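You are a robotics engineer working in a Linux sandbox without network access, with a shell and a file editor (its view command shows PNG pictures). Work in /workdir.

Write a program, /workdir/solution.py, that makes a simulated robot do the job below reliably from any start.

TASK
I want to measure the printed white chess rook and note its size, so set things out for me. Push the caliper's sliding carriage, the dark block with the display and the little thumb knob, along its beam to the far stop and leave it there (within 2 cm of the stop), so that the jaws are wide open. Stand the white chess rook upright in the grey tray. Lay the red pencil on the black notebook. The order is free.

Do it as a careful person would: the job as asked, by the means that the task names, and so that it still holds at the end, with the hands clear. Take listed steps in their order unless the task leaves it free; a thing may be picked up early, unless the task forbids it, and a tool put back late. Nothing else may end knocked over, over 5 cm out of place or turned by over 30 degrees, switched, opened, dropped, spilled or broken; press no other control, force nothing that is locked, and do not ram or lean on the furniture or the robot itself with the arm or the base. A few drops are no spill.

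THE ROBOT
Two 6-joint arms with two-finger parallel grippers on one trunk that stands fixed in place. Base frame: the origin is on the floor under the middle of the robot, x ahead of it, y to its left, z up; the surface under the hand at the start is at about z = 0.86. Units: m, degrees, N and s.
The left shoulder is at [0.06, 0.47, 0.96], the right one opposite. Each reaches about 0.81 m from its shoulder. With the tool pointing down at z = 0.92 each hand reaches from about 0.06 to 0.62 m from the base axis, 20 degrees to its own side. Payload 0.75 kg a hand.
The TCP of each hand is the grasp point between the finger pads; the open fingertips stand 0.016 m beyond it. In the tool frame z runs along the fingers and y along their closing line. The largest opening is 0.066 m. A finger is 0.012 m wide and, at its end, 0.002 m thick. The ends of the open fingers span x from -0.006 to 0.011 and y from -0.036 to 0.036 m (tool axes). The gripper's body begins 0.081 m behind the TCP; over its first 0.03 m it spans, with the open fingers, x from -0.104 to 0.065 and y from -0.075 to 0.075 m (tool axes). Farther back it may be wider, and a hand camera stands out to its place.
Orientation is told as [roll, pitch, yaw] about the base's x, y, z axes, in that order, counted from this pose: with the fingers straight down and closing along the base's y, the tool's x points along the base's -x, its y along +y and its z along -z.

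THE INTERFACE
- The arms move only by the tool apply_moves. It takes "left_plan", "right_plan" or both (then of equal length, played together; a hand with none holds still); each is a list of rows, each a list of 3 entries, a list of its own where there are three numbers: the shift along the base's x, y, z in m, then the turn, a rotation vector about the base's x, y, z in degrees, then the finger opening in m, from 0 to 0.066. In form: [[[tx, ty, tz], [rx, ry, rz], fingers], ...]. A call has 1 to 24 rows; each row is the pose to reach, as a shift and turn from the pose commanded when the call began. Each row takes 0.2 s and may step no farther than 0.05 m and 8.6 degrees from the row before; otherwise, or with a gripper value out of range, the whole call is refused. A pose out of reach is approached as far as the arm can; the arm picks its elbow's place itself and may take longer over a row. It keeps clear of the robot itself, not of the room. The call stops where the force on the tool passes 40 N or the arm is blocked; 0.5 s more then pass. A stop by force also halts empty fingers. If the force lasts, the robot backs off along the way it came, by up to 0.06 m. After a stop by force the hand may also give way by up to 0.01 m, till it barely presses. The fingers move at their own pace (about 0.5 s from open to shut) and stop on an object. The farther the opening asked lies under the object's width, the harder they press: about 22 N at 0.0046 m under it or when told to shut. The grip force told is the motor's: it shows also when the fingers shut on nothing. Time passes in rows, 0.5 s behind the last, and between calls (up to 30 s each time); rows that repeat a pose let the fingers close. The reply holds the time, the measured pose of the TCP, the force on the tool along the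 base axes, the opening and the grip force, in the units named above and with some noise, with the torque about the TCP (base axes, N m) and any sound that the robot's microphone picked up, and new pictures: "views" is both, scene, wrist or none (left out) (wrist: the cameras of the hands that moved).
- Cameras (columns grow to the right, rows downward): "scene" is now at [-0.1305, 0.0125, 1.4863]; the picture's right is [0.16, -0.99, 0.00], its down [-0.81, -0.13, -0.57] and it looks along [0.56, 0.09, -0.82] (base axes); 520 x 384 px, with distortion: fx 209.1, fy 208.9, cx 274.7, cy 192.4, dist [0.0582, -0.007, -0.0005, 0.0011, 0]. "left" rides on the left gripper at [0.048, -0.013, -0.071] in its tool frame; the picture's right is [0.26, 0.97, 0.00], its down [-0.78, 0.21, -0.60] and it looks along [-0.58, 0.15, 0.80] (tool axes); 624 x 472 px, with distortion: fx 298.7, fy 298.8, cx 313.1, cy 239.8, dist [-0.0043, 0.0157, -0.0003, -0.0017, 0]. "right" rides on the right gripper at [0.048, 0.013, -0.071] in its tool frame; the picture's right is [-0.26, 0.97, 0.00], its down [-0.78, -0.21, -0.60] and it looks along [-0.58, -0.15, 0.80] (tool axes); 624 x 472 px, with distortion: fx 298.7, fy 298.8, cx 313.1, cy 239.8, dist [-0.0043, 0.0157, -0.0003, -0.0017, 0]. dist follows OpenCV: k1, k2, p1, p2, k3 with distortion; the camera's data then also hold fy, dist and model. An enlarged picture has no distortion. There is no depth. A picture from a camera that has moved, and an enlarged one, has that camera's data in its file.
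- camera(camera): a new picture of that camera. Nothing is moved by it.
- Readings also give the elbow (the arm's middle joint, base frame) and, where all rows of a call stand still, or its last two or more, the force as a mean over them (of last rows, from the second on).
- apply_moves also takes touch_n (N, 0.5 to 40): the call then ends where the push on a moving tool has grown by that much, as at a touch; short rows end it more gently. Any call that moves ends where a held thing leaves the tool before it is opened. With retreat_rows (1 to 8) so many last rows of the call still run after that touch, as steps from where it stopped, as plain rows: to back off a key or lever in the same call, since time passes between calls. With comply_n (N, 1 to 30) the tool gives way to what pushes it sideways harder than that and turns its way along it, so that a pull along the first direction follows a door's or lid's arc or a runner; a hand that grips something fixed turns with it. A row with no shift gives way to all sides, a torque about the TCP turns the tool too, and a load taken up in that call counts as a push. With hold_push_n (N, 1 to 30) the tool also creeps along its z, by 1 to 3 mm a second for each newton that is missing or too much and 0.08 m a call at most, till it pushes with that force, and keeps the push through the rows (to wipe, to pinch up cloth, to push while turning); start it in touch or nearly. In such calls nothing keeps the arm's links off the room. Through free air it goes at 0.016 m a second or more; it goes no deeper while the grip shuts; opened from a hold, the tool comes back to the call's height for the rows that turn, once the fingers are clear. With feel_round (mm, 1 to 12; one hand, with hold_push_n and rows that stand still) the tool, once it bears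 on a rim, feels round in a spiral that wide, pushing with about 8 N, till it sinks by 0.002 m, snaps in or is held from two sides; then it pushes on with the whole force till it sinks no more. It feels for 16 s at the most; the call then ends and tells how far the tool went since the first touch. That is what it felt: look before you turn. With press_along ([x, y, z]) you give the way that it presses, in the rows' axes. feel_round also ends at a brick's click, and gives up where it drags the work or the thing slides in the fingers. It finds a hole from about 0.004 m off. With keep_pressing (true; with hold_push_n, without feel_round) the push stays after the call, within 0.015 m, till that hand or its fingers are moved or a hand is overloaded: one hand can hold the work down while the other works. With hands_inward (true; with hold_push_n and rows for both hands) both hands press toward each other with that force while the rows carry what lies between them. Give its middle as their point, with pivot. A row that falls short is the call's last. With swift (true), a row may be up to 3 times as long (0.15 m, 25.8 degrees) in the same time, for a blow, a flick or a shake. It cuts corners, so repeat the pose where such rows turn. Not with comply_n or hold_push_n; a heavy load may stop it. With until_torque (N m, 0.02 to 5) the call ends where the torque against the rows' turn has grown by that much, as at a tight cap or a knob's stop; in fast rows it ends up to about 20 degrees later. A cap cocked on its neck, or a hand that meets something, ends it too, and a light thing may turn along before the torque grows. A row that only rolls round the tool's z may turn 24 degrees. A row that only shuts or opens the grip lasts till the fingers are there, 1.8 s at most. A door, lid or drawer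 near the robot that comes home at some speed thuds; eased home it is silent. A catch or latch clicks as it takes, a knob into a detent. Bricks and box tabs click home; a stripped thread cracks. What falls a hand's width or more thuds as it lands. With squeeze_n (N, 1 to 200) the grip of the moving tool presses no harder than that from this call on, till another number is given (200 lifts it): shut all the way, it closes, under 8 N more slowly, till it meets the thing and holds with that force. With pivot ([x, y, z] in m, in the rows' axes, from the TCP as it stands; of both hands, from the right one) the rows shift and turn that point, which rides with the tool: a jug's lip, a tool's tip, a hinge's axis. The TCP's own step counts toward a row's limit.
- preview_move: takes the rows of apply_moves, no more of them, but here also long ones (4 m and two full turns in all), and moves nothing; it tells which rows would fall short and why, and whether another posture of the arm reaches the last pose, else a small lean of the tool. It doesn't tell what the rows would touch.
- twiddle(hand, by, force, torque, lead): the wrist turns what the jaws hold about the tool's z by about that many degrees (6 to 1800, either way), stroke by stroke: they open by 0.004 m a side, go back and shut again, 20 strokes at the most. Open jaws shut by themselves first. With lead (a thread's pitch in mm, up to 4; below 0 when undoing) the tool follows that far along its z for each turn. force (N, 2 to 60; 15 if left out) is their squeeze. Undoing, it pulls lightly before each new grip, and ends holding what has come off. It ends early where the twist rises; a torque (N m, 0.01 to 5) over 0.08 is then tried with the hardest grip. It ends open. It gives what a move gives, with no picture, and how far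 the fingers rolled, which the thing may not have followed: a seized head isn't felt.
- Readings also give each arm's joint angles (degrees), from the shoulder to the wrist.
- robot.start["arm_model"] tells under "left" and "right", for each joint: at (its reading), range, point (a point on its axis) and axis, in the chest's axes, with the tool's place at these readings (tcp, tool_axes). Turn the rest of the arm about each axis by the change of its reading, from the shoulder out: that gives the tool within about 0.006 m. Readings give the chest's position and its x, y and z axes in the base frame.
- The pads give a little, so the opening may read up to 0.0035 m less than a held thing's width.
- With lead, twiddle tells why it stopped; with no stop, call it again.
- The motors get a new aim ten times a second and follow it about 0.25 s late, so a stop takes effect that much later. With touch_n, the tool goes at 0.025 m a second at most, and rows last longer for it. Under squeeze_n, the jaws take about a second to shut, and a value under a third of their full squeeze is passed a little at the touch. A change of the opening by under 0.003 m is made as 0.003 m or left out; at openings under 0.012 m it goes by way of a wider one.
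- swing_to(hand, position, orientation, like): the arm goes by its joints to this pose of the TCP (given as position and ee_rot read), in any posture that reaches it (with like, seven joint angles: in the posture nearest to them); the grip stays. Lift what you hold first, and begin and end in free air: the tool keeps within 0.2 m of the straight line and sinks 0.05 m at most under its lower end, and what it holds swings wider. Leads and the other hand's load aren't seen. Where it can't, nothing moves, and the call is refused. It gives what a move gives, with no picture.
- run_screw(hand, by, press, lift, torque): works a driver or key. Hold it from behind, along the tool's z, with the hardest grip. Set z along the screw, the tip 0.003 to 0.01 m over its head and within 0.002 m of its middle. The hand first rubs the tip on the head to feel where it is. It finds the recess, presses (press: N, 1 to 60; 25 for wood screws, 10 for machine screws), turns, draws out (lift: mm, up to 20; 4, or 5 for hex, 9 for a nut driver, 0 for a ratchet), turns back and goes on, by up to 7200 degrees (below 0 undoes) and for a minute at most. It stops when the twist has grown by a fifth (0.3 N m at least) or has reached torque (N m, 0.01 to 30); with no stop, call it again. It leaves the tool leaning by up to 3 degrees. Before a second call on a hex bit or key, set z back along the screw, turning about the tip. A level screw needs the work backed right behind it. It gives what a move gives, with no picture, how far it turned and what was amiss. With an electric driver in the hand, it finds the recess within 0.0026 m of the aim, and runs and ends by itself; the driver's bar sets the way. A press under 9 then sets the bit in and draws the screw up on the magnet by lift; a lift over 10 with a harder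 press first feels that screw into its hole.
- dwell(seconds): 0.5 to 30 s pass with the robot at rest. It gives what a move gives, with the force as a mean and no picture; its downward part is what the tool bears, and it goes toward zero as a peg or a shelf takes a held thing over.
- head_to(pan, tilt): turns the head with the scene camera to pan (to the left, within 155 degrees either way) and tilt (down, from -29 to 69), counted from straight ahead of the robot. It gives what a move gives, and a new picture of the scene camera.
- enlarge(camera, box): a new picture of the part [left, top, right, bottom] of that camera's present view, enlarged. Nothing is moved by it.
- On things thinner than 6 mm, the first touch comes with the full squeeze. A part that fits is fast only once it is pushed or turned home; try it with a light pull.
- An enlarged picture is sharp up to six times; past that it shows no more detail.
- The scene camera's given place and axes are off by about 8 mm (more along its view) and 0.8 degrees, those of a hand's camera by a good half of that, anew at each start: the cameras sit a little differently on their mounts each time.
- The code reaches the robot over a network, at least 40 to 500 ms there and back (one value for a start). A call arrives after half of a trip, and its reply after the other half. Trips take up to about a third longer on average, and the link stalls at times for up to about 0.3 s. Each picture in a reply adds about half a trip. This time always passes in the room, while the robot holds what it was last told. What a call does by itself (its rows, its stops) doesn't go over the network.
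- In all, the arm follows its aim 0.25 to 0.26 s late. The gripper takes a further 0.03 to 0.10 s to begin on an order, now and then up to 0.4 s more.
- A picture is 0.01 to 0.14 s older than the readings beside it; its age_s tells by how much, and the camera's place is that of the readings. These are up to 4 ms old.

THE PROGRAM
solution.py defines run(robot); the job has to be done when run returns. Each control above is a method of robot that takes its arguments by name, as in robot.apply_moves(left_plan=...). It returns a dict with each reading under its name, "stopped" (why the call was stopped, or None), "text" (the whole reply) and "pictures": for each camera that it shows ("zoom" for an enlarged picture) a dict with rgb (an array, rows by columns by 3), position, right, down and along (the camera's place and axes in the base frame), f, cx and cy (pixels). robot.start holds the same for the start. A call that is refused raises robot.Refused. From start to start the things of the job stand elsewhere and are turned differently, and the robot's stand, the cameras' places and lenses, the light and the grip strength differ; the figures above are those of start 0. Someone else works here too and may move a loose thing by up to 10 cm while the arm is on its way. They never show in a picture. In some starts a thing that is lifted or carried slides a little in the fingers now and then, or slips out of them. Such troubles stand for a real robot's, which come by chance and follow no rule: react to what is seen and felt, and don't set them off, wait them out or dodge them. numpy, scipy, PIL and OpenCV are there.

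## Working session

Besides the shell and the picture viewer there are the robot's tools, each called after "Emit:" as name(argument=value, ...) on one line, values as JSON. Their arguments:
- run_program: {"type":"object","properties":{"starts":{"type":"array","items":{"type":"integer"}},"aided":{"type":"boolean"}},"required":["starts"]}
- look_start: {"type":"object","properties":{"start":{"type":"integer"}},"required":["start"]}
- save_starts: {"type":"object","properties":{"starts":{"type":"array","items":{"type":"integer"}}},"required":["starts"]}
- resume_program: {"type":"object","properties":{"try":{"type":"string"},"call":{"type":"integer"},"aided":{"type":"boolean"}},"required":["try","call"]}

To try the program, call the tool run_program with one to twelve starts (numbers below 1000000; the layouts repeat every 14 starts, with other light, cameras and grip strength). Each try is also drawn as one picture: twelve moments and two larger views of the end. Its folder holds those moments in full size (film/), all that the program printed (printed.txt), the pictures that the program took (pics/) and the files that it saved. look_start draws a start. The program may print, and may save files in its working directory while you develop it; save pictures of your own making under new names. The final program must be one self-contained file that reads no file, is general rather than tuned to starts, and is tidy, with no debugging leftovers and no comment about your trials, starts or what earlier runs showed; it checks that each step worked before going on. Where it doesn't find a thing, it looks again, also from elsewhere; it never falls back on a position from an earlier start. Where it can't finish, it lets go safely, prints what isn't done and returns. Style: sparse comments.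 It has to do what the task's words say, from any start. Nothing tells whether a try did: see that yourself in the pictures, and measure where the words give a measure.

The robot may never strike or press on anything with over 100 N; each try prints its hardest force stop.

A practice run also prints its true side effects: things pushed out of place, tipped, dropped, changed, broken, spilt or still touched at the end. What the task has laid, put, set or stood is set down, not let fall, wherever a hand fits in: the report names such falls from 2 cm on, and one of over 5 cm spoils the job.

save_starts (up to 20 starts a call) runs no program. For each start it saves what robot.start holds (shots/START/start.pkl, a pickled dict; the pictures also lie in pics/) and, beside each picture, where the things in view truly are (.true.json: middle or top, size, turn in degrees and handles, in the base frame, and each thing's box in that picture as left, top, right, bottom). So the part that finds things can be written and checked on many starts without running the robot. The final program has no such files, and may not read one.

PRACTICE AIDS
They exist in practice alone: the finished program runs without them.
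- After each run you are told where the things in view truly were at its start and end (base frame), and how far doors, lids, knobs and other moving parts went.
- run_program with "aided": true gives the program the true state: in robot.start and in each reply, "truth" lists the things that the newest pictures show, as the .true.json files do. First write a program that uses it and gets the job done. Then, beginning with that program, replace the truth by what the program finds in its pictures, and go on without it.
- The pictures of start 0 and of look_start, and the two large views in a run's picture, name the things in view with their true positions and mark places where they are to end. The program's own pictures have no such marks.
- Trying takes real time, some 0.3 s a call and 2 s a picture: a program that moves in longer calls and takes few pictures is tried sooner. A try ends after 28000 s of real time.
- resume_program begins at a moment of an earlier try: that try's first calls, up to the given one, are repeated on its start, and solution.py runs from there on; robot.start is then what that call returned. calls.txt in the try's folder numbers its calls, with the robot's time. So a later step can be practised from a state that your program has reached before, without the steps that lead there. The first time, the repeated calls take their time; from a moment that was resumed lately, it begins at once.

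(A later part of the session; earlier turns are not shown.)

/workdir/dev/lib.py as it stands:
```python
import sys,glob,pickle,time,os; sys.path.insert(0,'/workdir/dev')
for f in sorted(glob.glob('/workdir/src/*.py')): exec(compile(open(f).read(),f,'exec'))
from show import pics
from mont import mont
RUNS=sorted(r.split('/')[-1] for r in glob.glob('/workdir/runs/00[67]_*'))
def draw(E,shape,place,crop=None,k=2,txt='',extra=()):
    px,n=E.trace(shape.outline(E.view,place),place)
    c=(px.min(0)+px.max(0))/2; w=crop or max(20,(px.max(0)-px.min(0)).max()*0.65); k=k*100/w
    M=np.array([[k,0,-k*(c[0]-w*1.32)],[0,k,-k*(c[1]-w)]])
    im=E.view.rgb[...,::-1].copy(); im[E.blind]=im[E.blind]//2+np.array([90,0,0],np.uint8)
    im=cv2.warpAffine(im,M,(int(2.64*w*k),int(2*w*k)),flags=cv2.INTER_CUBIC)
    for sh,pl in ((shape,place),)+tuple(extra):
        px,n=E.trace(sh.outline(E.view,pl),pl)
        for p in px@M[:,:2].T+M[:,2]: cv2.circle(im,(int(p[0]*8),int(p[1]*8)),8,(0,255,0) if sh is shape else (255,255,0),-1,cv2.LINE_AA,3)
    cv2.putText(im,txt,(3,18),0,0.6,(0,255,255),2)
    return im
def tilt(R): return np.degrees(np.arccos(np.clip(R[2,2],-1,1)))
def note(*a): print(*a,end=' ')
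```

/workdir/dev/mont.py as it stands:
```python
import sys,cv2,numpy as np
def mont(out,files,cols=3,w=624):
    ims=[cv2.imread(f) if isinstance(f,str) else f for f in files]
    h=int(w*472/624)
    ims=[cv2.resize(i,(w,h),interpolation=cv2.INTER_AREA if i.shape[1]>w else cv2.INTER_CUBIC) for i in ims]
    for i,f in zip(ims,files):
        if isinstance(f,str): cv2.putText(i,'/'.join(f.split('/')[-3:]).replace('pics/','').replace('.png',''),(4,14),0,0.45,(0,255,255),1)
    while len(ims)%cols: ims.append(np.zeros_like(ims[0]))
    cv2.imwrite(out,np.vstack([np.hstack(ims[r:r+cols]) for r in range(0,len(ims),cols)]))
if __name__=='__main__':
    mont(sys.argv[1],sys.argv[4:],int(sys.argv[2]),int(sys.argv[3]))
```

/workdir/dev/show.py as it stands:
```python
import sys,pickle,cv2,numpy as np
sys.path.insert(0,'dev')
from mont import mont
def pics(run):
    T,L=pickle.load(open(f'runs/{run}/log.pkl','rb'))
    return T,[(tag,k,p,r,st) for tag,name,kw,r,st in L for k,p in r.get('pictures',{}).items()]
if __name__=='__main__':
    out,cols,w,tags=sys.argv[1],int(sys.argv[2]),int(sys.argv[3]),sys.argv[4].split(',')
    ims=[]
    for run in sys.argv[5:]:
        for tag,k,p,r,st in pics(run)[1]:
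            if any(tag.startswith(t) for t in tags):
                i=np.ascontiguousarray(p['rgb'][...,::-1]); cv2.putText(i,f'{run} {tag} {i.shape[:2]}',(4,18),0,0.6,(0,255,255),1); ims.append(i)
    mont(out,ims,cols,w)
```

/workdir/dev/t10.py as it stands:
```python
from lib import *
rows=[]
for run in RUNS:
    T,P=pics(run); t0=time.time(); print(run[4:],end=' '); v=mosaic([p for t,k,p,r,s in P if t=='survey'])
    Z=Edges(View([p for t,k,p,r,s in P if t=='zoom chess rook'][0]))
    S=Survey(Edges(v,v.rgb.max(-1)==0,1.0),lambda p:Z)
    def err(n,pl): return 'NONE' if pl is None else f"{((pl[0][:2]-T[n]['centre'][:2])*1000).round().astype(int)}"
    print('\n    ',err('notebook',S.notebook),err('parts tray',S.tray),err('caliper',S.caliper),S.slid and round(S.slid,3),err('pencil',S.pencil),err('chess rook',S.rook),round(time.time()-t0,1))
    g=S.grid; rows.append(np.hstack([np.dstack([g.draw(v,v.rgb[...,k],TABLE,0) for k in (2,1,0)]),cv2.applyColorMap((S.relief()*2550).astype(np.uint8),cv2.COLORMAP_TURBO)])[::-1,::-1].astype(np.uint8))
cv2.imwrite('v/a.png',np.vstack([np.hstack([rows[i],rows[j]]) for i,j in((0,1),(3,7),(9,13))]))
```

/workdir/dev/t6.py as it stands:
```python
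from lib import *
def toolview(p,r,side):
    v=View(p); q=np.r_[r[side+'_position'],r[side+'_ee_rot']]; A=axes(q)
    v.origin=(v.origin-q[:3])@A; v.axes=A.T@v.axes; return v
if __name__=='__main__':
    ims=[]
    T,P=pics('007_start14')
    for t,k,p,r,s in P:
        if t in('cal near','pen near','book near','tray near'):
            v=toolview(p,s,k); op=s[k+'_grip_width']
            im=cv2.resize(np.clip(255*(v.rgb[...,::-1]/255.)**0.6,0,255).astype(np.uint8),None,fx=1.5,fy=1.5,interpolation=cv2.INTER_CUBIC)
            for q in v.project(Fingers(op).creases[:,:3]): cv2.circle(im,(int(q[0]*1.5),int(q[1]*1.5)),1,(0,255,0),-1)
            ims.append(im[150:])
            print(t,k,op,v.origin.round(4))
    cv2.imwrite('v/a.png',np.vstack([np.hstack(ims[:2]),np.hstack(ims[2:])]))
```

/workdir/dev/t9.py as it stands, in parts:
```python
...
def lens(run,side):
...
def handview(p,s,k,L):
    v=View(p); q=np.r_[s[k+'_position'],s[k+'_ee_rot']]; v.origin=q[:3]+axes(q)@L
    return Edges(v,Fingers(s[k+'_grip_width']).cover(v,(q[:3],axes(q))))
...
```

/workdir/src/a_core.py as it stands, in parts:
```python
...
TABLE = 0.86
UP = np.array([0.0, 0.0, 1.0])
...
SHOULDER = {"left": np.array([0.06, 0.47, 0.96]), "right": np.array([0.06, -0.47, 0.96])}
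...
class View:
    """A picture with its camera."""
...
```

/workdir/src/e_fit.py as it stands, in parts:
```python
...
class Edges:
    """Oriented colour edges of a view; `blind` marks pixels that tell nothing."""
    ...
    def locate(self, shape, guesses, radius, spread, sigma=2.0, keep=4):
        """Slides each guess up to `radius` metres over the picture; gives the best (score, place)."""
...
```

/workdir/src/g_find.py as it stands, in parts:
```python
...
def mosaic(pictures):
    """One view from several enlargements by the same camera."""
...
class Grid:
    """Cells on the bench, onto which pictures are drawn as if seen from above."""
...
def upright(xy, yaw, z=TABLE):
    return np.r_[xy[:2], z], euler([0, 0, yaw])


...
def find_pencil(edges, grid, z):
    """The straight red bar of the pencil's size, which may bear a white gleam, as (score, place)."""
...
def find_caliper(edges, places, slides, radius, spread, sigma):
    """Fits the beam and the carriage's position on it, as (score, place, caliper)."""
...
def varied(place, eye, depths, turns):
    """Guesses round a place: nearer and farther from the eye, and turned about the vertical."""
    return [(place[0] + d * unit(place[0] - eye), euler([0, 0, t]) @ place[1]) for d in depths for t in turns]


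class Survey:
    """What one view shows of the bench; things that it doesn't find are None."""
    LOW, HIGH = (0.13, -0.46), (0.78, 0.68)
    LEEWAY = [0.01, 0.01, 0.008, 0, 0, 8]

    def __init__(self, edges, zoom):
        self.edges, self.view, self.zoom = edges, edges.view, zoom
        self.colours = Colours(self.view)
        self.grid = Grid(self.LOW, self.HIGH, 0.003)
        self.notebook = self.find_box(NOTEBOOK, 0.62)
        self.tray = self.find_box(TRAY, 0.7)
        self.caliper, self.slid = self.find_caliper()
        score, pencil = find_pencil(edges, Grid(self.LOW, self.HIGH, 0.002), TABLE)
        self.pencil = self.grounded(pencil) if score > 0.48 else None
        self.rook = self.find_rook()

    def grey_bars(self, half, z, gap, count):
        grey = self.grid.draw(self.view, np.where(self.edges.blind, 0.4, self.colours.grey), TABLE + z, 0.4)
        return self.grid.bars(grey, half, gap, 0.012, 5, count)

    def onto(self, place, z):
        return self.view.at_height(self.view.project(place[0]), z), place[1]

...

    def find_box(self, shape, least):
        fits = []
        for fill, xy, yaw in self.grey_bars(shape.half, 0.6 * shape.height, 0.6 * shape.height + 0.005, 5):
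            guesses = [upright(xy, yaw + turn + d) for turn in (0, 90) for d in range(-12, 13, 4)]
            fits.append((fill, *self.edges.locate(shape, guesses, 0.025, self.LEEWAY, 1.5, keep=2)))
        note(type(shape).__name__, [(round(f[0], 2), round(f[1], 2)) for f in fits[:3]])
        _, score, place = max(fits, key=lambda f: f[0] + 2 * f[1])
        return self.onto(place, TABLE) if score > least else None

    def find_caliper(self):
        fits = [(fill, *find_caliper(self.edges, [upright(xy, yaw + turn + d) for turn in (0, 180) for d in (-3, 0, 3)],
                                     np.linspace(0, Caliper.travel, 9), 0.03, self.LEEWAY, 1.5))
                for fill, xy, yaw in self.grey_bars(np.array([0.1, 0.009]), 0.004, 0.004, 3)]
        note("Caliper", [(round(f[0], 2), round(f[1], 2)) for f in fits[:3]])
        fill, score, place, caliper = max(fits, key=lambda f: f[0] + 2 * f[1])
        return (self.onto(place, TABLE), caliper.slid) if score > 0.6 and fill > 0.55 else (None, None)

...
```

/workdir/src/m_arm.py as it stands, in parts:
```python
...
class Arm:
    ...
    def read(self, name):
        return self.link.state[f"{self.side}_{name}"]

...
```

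View /workdir/v/a.png

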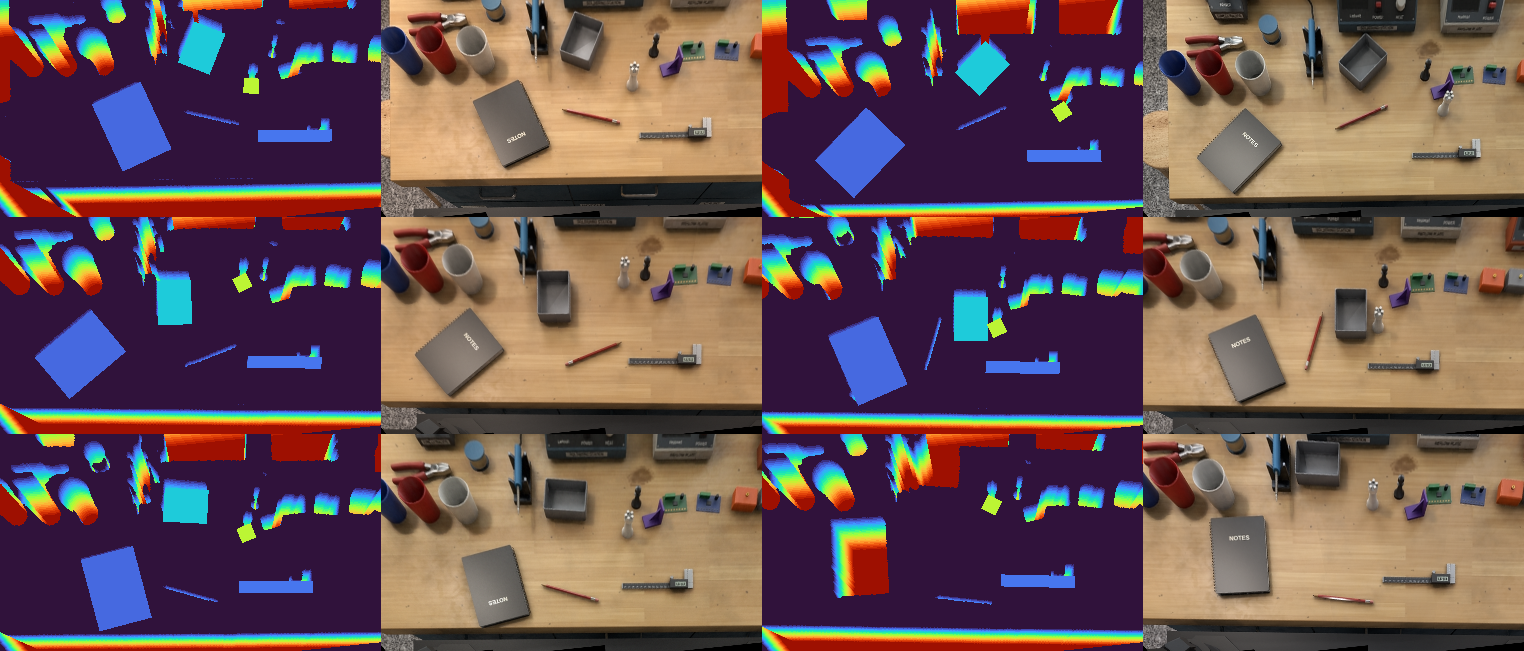

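```bash
cd /workdir; python3 - <<'E'
s=open('src/g_find.py').read()
a=s.index('    def find_box'); b=s.index('    def find_caliper(self)')
s=s[:a]+'''    def find_box(self, shape, least):
        for fill, xy, yaw in self.grey_bars(shape.half, 0.6 * shape.height, 0.6 * shape.height + 0.005, 10):
            guesses = varied(upright(xy, yaw), self.view.origin, (-0.03, 0, 0.03), [0, 4, -4, 9, -9, 15, -15, 86, 90, 94])
            score, place = self.edges.locate(shape, guesses, 0.03, self.LEEWAY, 1.5, keep=3)
            note(type(shape).__name__[0], round(fill, 2), round(score, 2))
            if score > least:
                return self.onto(place, TABLE)
        return None

'''+s[b:]
s=s.replace("LEEWAY = [0.01, 0.01, 0.008, 0, 0, 8]","LEEWAY = [0.015, 0.015, 0.015, 1, 1, 8]").replace("(NOTEBOOK, 0.62)","(NOTEBOOK, 0.68)").replace("(TRAY, 0.7)","(TRAY, 0.74)")
open('src/g_find.py','w').write(s)
E
python3 dev/t10.py
```

```text
start2 N 1.0 0.88 T 0.95 0.84 Caliper [(0.76, 0.73), (0.75, 0.5), (0.54, 0.33)] Rook 0.49 0.0 Rook 0.46 0.76 
     [-8  2] [-1  2] [-18  -7] 0.003 [-1  2] [ 2 -1] 9.6
start8 N 0.98 0.78 T 0.89 0.43 T 0.88 0.85 Caliper [(0.78, 0.74), (0.61, 0.48), (0.59, 0.25)] Rook 0.57 0.8 
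     [-19   5] [-19  17] [-29  19] 0.003 [-17  19] [-12  20] 7.8
start14 N 0.98 0.88 T 1.0 0.85 Caliper [(0.75, 0.73), (0.57, 0.35), (0.56, 0.59)] Rook 0.42 0.75 
     [ 4 -3] [-3  2] [-18   7] 0.002 [-1 -1] [-1  4] 6.5
start15 N 1.0 0.84 T 0.95 0.82 Caliper [(0.77, 0.73), (0.72, 0.53), (0.58, 0.58)] Rook 0.44 0.0 Rook 0.44 0.71 
     [ 26 -10] [ 32 -15] [  4 -25] 0.003 [ 28 -23] [ 36 -23] 6.8
start17 N 0.99 0.92 T 0.99 0.87 Caliper [(0.77, 0.75), (0.59, 0.53), (0.58, 0.36)] Rook 0.44 0.0 Rook 0.42 0.76 
     [ -3 -14] [-8 -9] [-25  -5] 0.003 [ -6 -13] [-6 -8] 7.5
start18 N 0.98 0.89 T 1.0 0.86 Caliper [(0.92, 0.37), (0.82, 0.73), (0.57, 0.41)] Rook 0.47 0.76 
     [ 14 -20] [  2 -12] [-19  -5] 0.003 [  7 -16] [  0 -10] 6.7
start19 N 0.98 0.89 T 1.0 0.88 Caliper [(0.83, 0.37), (0.74, 0.74), (0.57, 0.4)] Rook 0.43 0.0 Rook 0.43 0.75 
     [-10 -18] [-10  -7] [-25  -3] 0.003 [ -5 -13] [-6 -6] 6.8
start20 N 1.0 0.82 T 0.93 0.87 Caliper [(0.78, 0.74), (0.53, 0.63), (0.53, 0.35)] Rook 0.43 0.72 
     [14  3] [13 -3] [-12  -3] 0.002 [20 -2] [12 -4] 5.3
start21 N 0.99 0.84 T 0.97 0.85 Caliper [(0.78, 0.73), (0.57, 0.66), (0.56, 0.4)] Rook 0.43 0.77 
     [4 4] [6 8] [-13  11] 0.003 [4 7] [7 8] 6.3
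start23 N 0.99 0.87 T 0.99 0.86 Caliper [(0.74, 0.73), (0.56, 0.61), (0.55, 0.34)] Rook 0.46 0.77 
     [-3  1] [-1  3] [-19  -1] 0.003 [1 6] [2 0] 5.8
start24 N 0.99 0.86 T 1.0 0.88 Caliper [(0.78, 0.73), (0.54, 0.35), (0.54, 0.63)] Rook 0.48 0.79 
     [ 8 -5] [ 6 -3] [-14   1] 0.003 [ 6 -4] [ 6 -1] 6.6
start25 N 0.89 0.89 T 0.93 0.34 T 0.82 0.8 Caliper [(0.78, 0.72), (0.59, 0.32), (0.55, 0.5)] Rook 0.47 0.73 
     [-4 -1] [-11  -1] [-26   5] 0.002 [0 3] [-7  1] 5.3
start26 N 0.87 0.83 T 0.99 0.88 Caliper [(0.76, 0.74), (0.56, 0.51), (0.55, 0.63)] Rook 0.41 0.76 
     [-7  9] [-2  7] [-23   5] 0.003 [ 5 10] [-2  6] 5.9
start27 N 1.0 0.76 T 0.83 0.42 T 0.8 0.62 T 0.76 0.48 T 0.75 0.39 T 0.75 0.5 T 0.73 0.85 Caliper [(0.79, 0.75), (0.71, 0.56), (0.52, 0.43)] Rook 0.42 0.75 
     [30 14] [40  8] [-2  0] 0.002 [21 14] [32  2] 11.0
```

```bash
cd /workdir; cat > dev/t13.py <<'E'
from lib import *
from t9 import lens,handview
LEE=[.012,.012,.012,3,3,8]
def note(*a): pass
import lib; lib.note=note
ims=[]
for run in RUNS:
    T,P=pics(run); v=mosaic([p for t,k,p,r,s in P if t=='survey'])
    f=f'/tmp/S_{run}.pkl'
    if not os.path.exists(f):
        Z=Edges(View([p for t,k,p,r,s in P if t=='zoom chess rook'][0])); S=Survey(Edges(v,v.rgb.max(-1)==0,1.0),lambda p:Z)
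        pickle.dump(dict(notebook=S.notebook,tray=S.tray,rook=S.rook,pencil=S.pencil,caliper=S.caliper),open(f,'wb'))
    S=pickle.load(open(f,'rb')); L={k:lens(run,k) for k in SHOULDER}; o=run[9:]; last={}
    for t,k,p,r,s in P:
        n={'book':'notebook','tray':'tray','rook':'rook','pen':'pencil'}.get(t.split()[0])
        if not n or k not in SHOULDER: continue
        E=handview(p,s,k,L[k]); far=t.endswith('far'); g=S[n] if far else last[n]
        if n=='pencil':
            sc,pl=find_pencil(E,Grid(g[0]-0.2,g[0]+0.2,0.0015),TABLE)
        else:
            sh={'notebook':NOTEBOOK,'tray':TRAY,'rook':ROOK}[n]
            turns=range(0,72,9) if n=='rook' and far else (-8,-4,0,4,8) if far else (-2,2)
            sc,pl=E.locate(sh,varied(g,E.view.origin,(-.02,-.01,0,.01,.02) if far else (-.006,0,.006),turns),0.09 if far else 0.02,LEE,2.0 if n=='rook' else 3.0)
            if sc<0.7 : ims.append(draw(E,sh,pl,txt=f'{run} {t} {sc:.2f}'))
        last[n]=pl; c=np.array(T[{'tray':'parts tray','rook':'chess rook'}.get(n,n)]['centre'])*[1,1,0]+TABLE*UP
        o+=f" |{t[0]} {sc:.2f} {((pl[0]-(c if far else g[0]))*1000).round().astype(int)}"+(f' {tilt(pl[1]):.0f}' if far and n!='pencil' else '')
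    print(o.replace('[ ','[').replace('  ',' '))
print(len(ims)); mont('v/a.png',ims[:12],4,468)
E
python3 dev/t13.py
```

```text
2 |r 0.78 [-1 7 4] 5 |r 0.73 [3 2 0] |t 0.75 [-3 9 5] 4 |t 0.74 [3 -1 -3] |p 0.85 [-13 -18  0] |p 0.44 [35 58 0] |b 0.73 [-21 -24 10] 5 |b 0.55 [-5 10 -5]
8 |r 0.73 [-8 -7 -6] 2 |r 0.76 [1 1 3] |t 0.77 [0 -7 0] 0 |t 0.73 [-1 1 1] |p 0.60 [23 -34  0] |p 0.63 [-10 14  0] |b 0.74 [-5 14 -1] 2 |b 0.51 [-1 -12  0]
14 |r 0.82 [2 -3 2] 3 |r 0.85 [-2 -1 0] |t 0.87 [5 -1 0] 3 |t 0.78 [-7 0 3] |p 0.87 [6 -3 0] |p 0.90 [-8 -5 0] |b 0.89 [-1 19 3] 5 |b 0.65 [ 3 -11  1]
15 |r 0.78 [-2 3 -3] 2 |r 0.77 [0 -1 1] |t 0.83 [1 4 1] 1 |t 0.81 [-2 -3 -1] |p 0.83 [6 4 0] |p 0.81 [1 -8 0] |b 0.83 [-10  9 -2] 2 |b 0.57 [6 -6 4]
17 |r 0.85 [-4 -2 1] 3 |r 0.85 [1 2 1] |t 0.77 [-3 -5 1] 2 |t 0.70 [0 2 1] |p 0.91 [-6 -14  0] |p 0.87 [2 3 0] |b 0.84 [4 -7 10] 1 |b 0.66 [-4 6 -6]
18 |r 0.78 [1 2 1] 1 |r 0.80 [-1 0 0] |t 0.81 [1 4 -1] 2 |t 0.69 [-4 -1 2] |p 0.86 [-1 -6 0] |p 0.82 [22 -2 0] |b 0.86 [7 7 5] 3 |b 0.62 [-5 -4 -1]
19 |r 0.81 [-1 -4 3] 0 |r 0.82 [-2 0 0] |t 0.87 [1 -1 2] 1 |t 0.71 [-4 -2 0] |p 0.86 [8 -3 0] |p 0.45 [-65 -36  0] |b 0.78 [4 6 11] 1 |b 0.58 [-4 -5 -6]
20 |r 0.77 [-6 0 3] 4 |r 0.80 [1 1 0] |t 0.78 [-6 -4 1] 3 |t 0.81 [1 3 1] |p 0.85 [1 -2 0] |p 0.88 [5 -1 0] |b 0.75 [-10 -9 -1] 1 |b 0.52 [9 3 2]
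21 |r 0.81 [-1 6 -1] 1 |r 0.82 [1 0 0] |t 0.79 [-1 3 -4] 1 |t 0.81 [1 2 3] |p 0.82 [-4 3 0] |p 0.79 [10 1 0] |b 0.83 [-13 -1  8] 1 |b 0.59 [7 2 -3]
23 |r 0.80 [-2 6 -1] 3 |r 0.82 [2 1 0] |t 0.87 [-7 4 0] 4 |t 0.76 [5 4 0] |p 0.82 [-10  4  0] |p 0.83 [-1 -23  0] |b 0.75 [-19 -14  2] 6 |b 0.57 [13 12 -1]
24 |r 0.81 [1 -9 5] 2 |r 0.82 [-2 0 -1] |t 0.88 [4 -7 5] 3 |t 0.76 [-7 2 0] |p 0.87 [4 -7 0] |p 0.79 [13 7 0] |b 0.73 [11 6 10] 2 |b 0.55 [-6 -5 -11]
25 |r 0.79 [1 4 -1] 1 |r 0.81 [0 -1 0] |t 0.85 [1 2 -4] 1 |t 0.81 [-2 1 5] |p 0.87 [9 7 0] |p 0.88 [-2 -2 0] |b 0.78 [-1 8 7] 4 |b 0.63 [-1 -2 -3]
26 |r 0.77 [-1 0 -2] 2 |r 0.77 [-2 -2 0] |t 0.85 [1 0 -3] 2 |t 0.81 [-2 -1 2] |p 0.81 [18 7 0] |p 0.43 [ 5 -86  0] |b 0.83 [1 22 -6] 3 |b 0.59 [ 0 -15  6]
27 |r 0.82 [-2 1 1] 1 |r 0.80 [0 0 0] |t 0.48 [-5 -22 -26] 5 |t 0.56 [15 15 19] |p 0.84 [-1 3 0] |p 0.80 [ 5 -62  0] |b 0.73 [-2 -4 1] 0 |b 0.52 [2 0 1]
18
```

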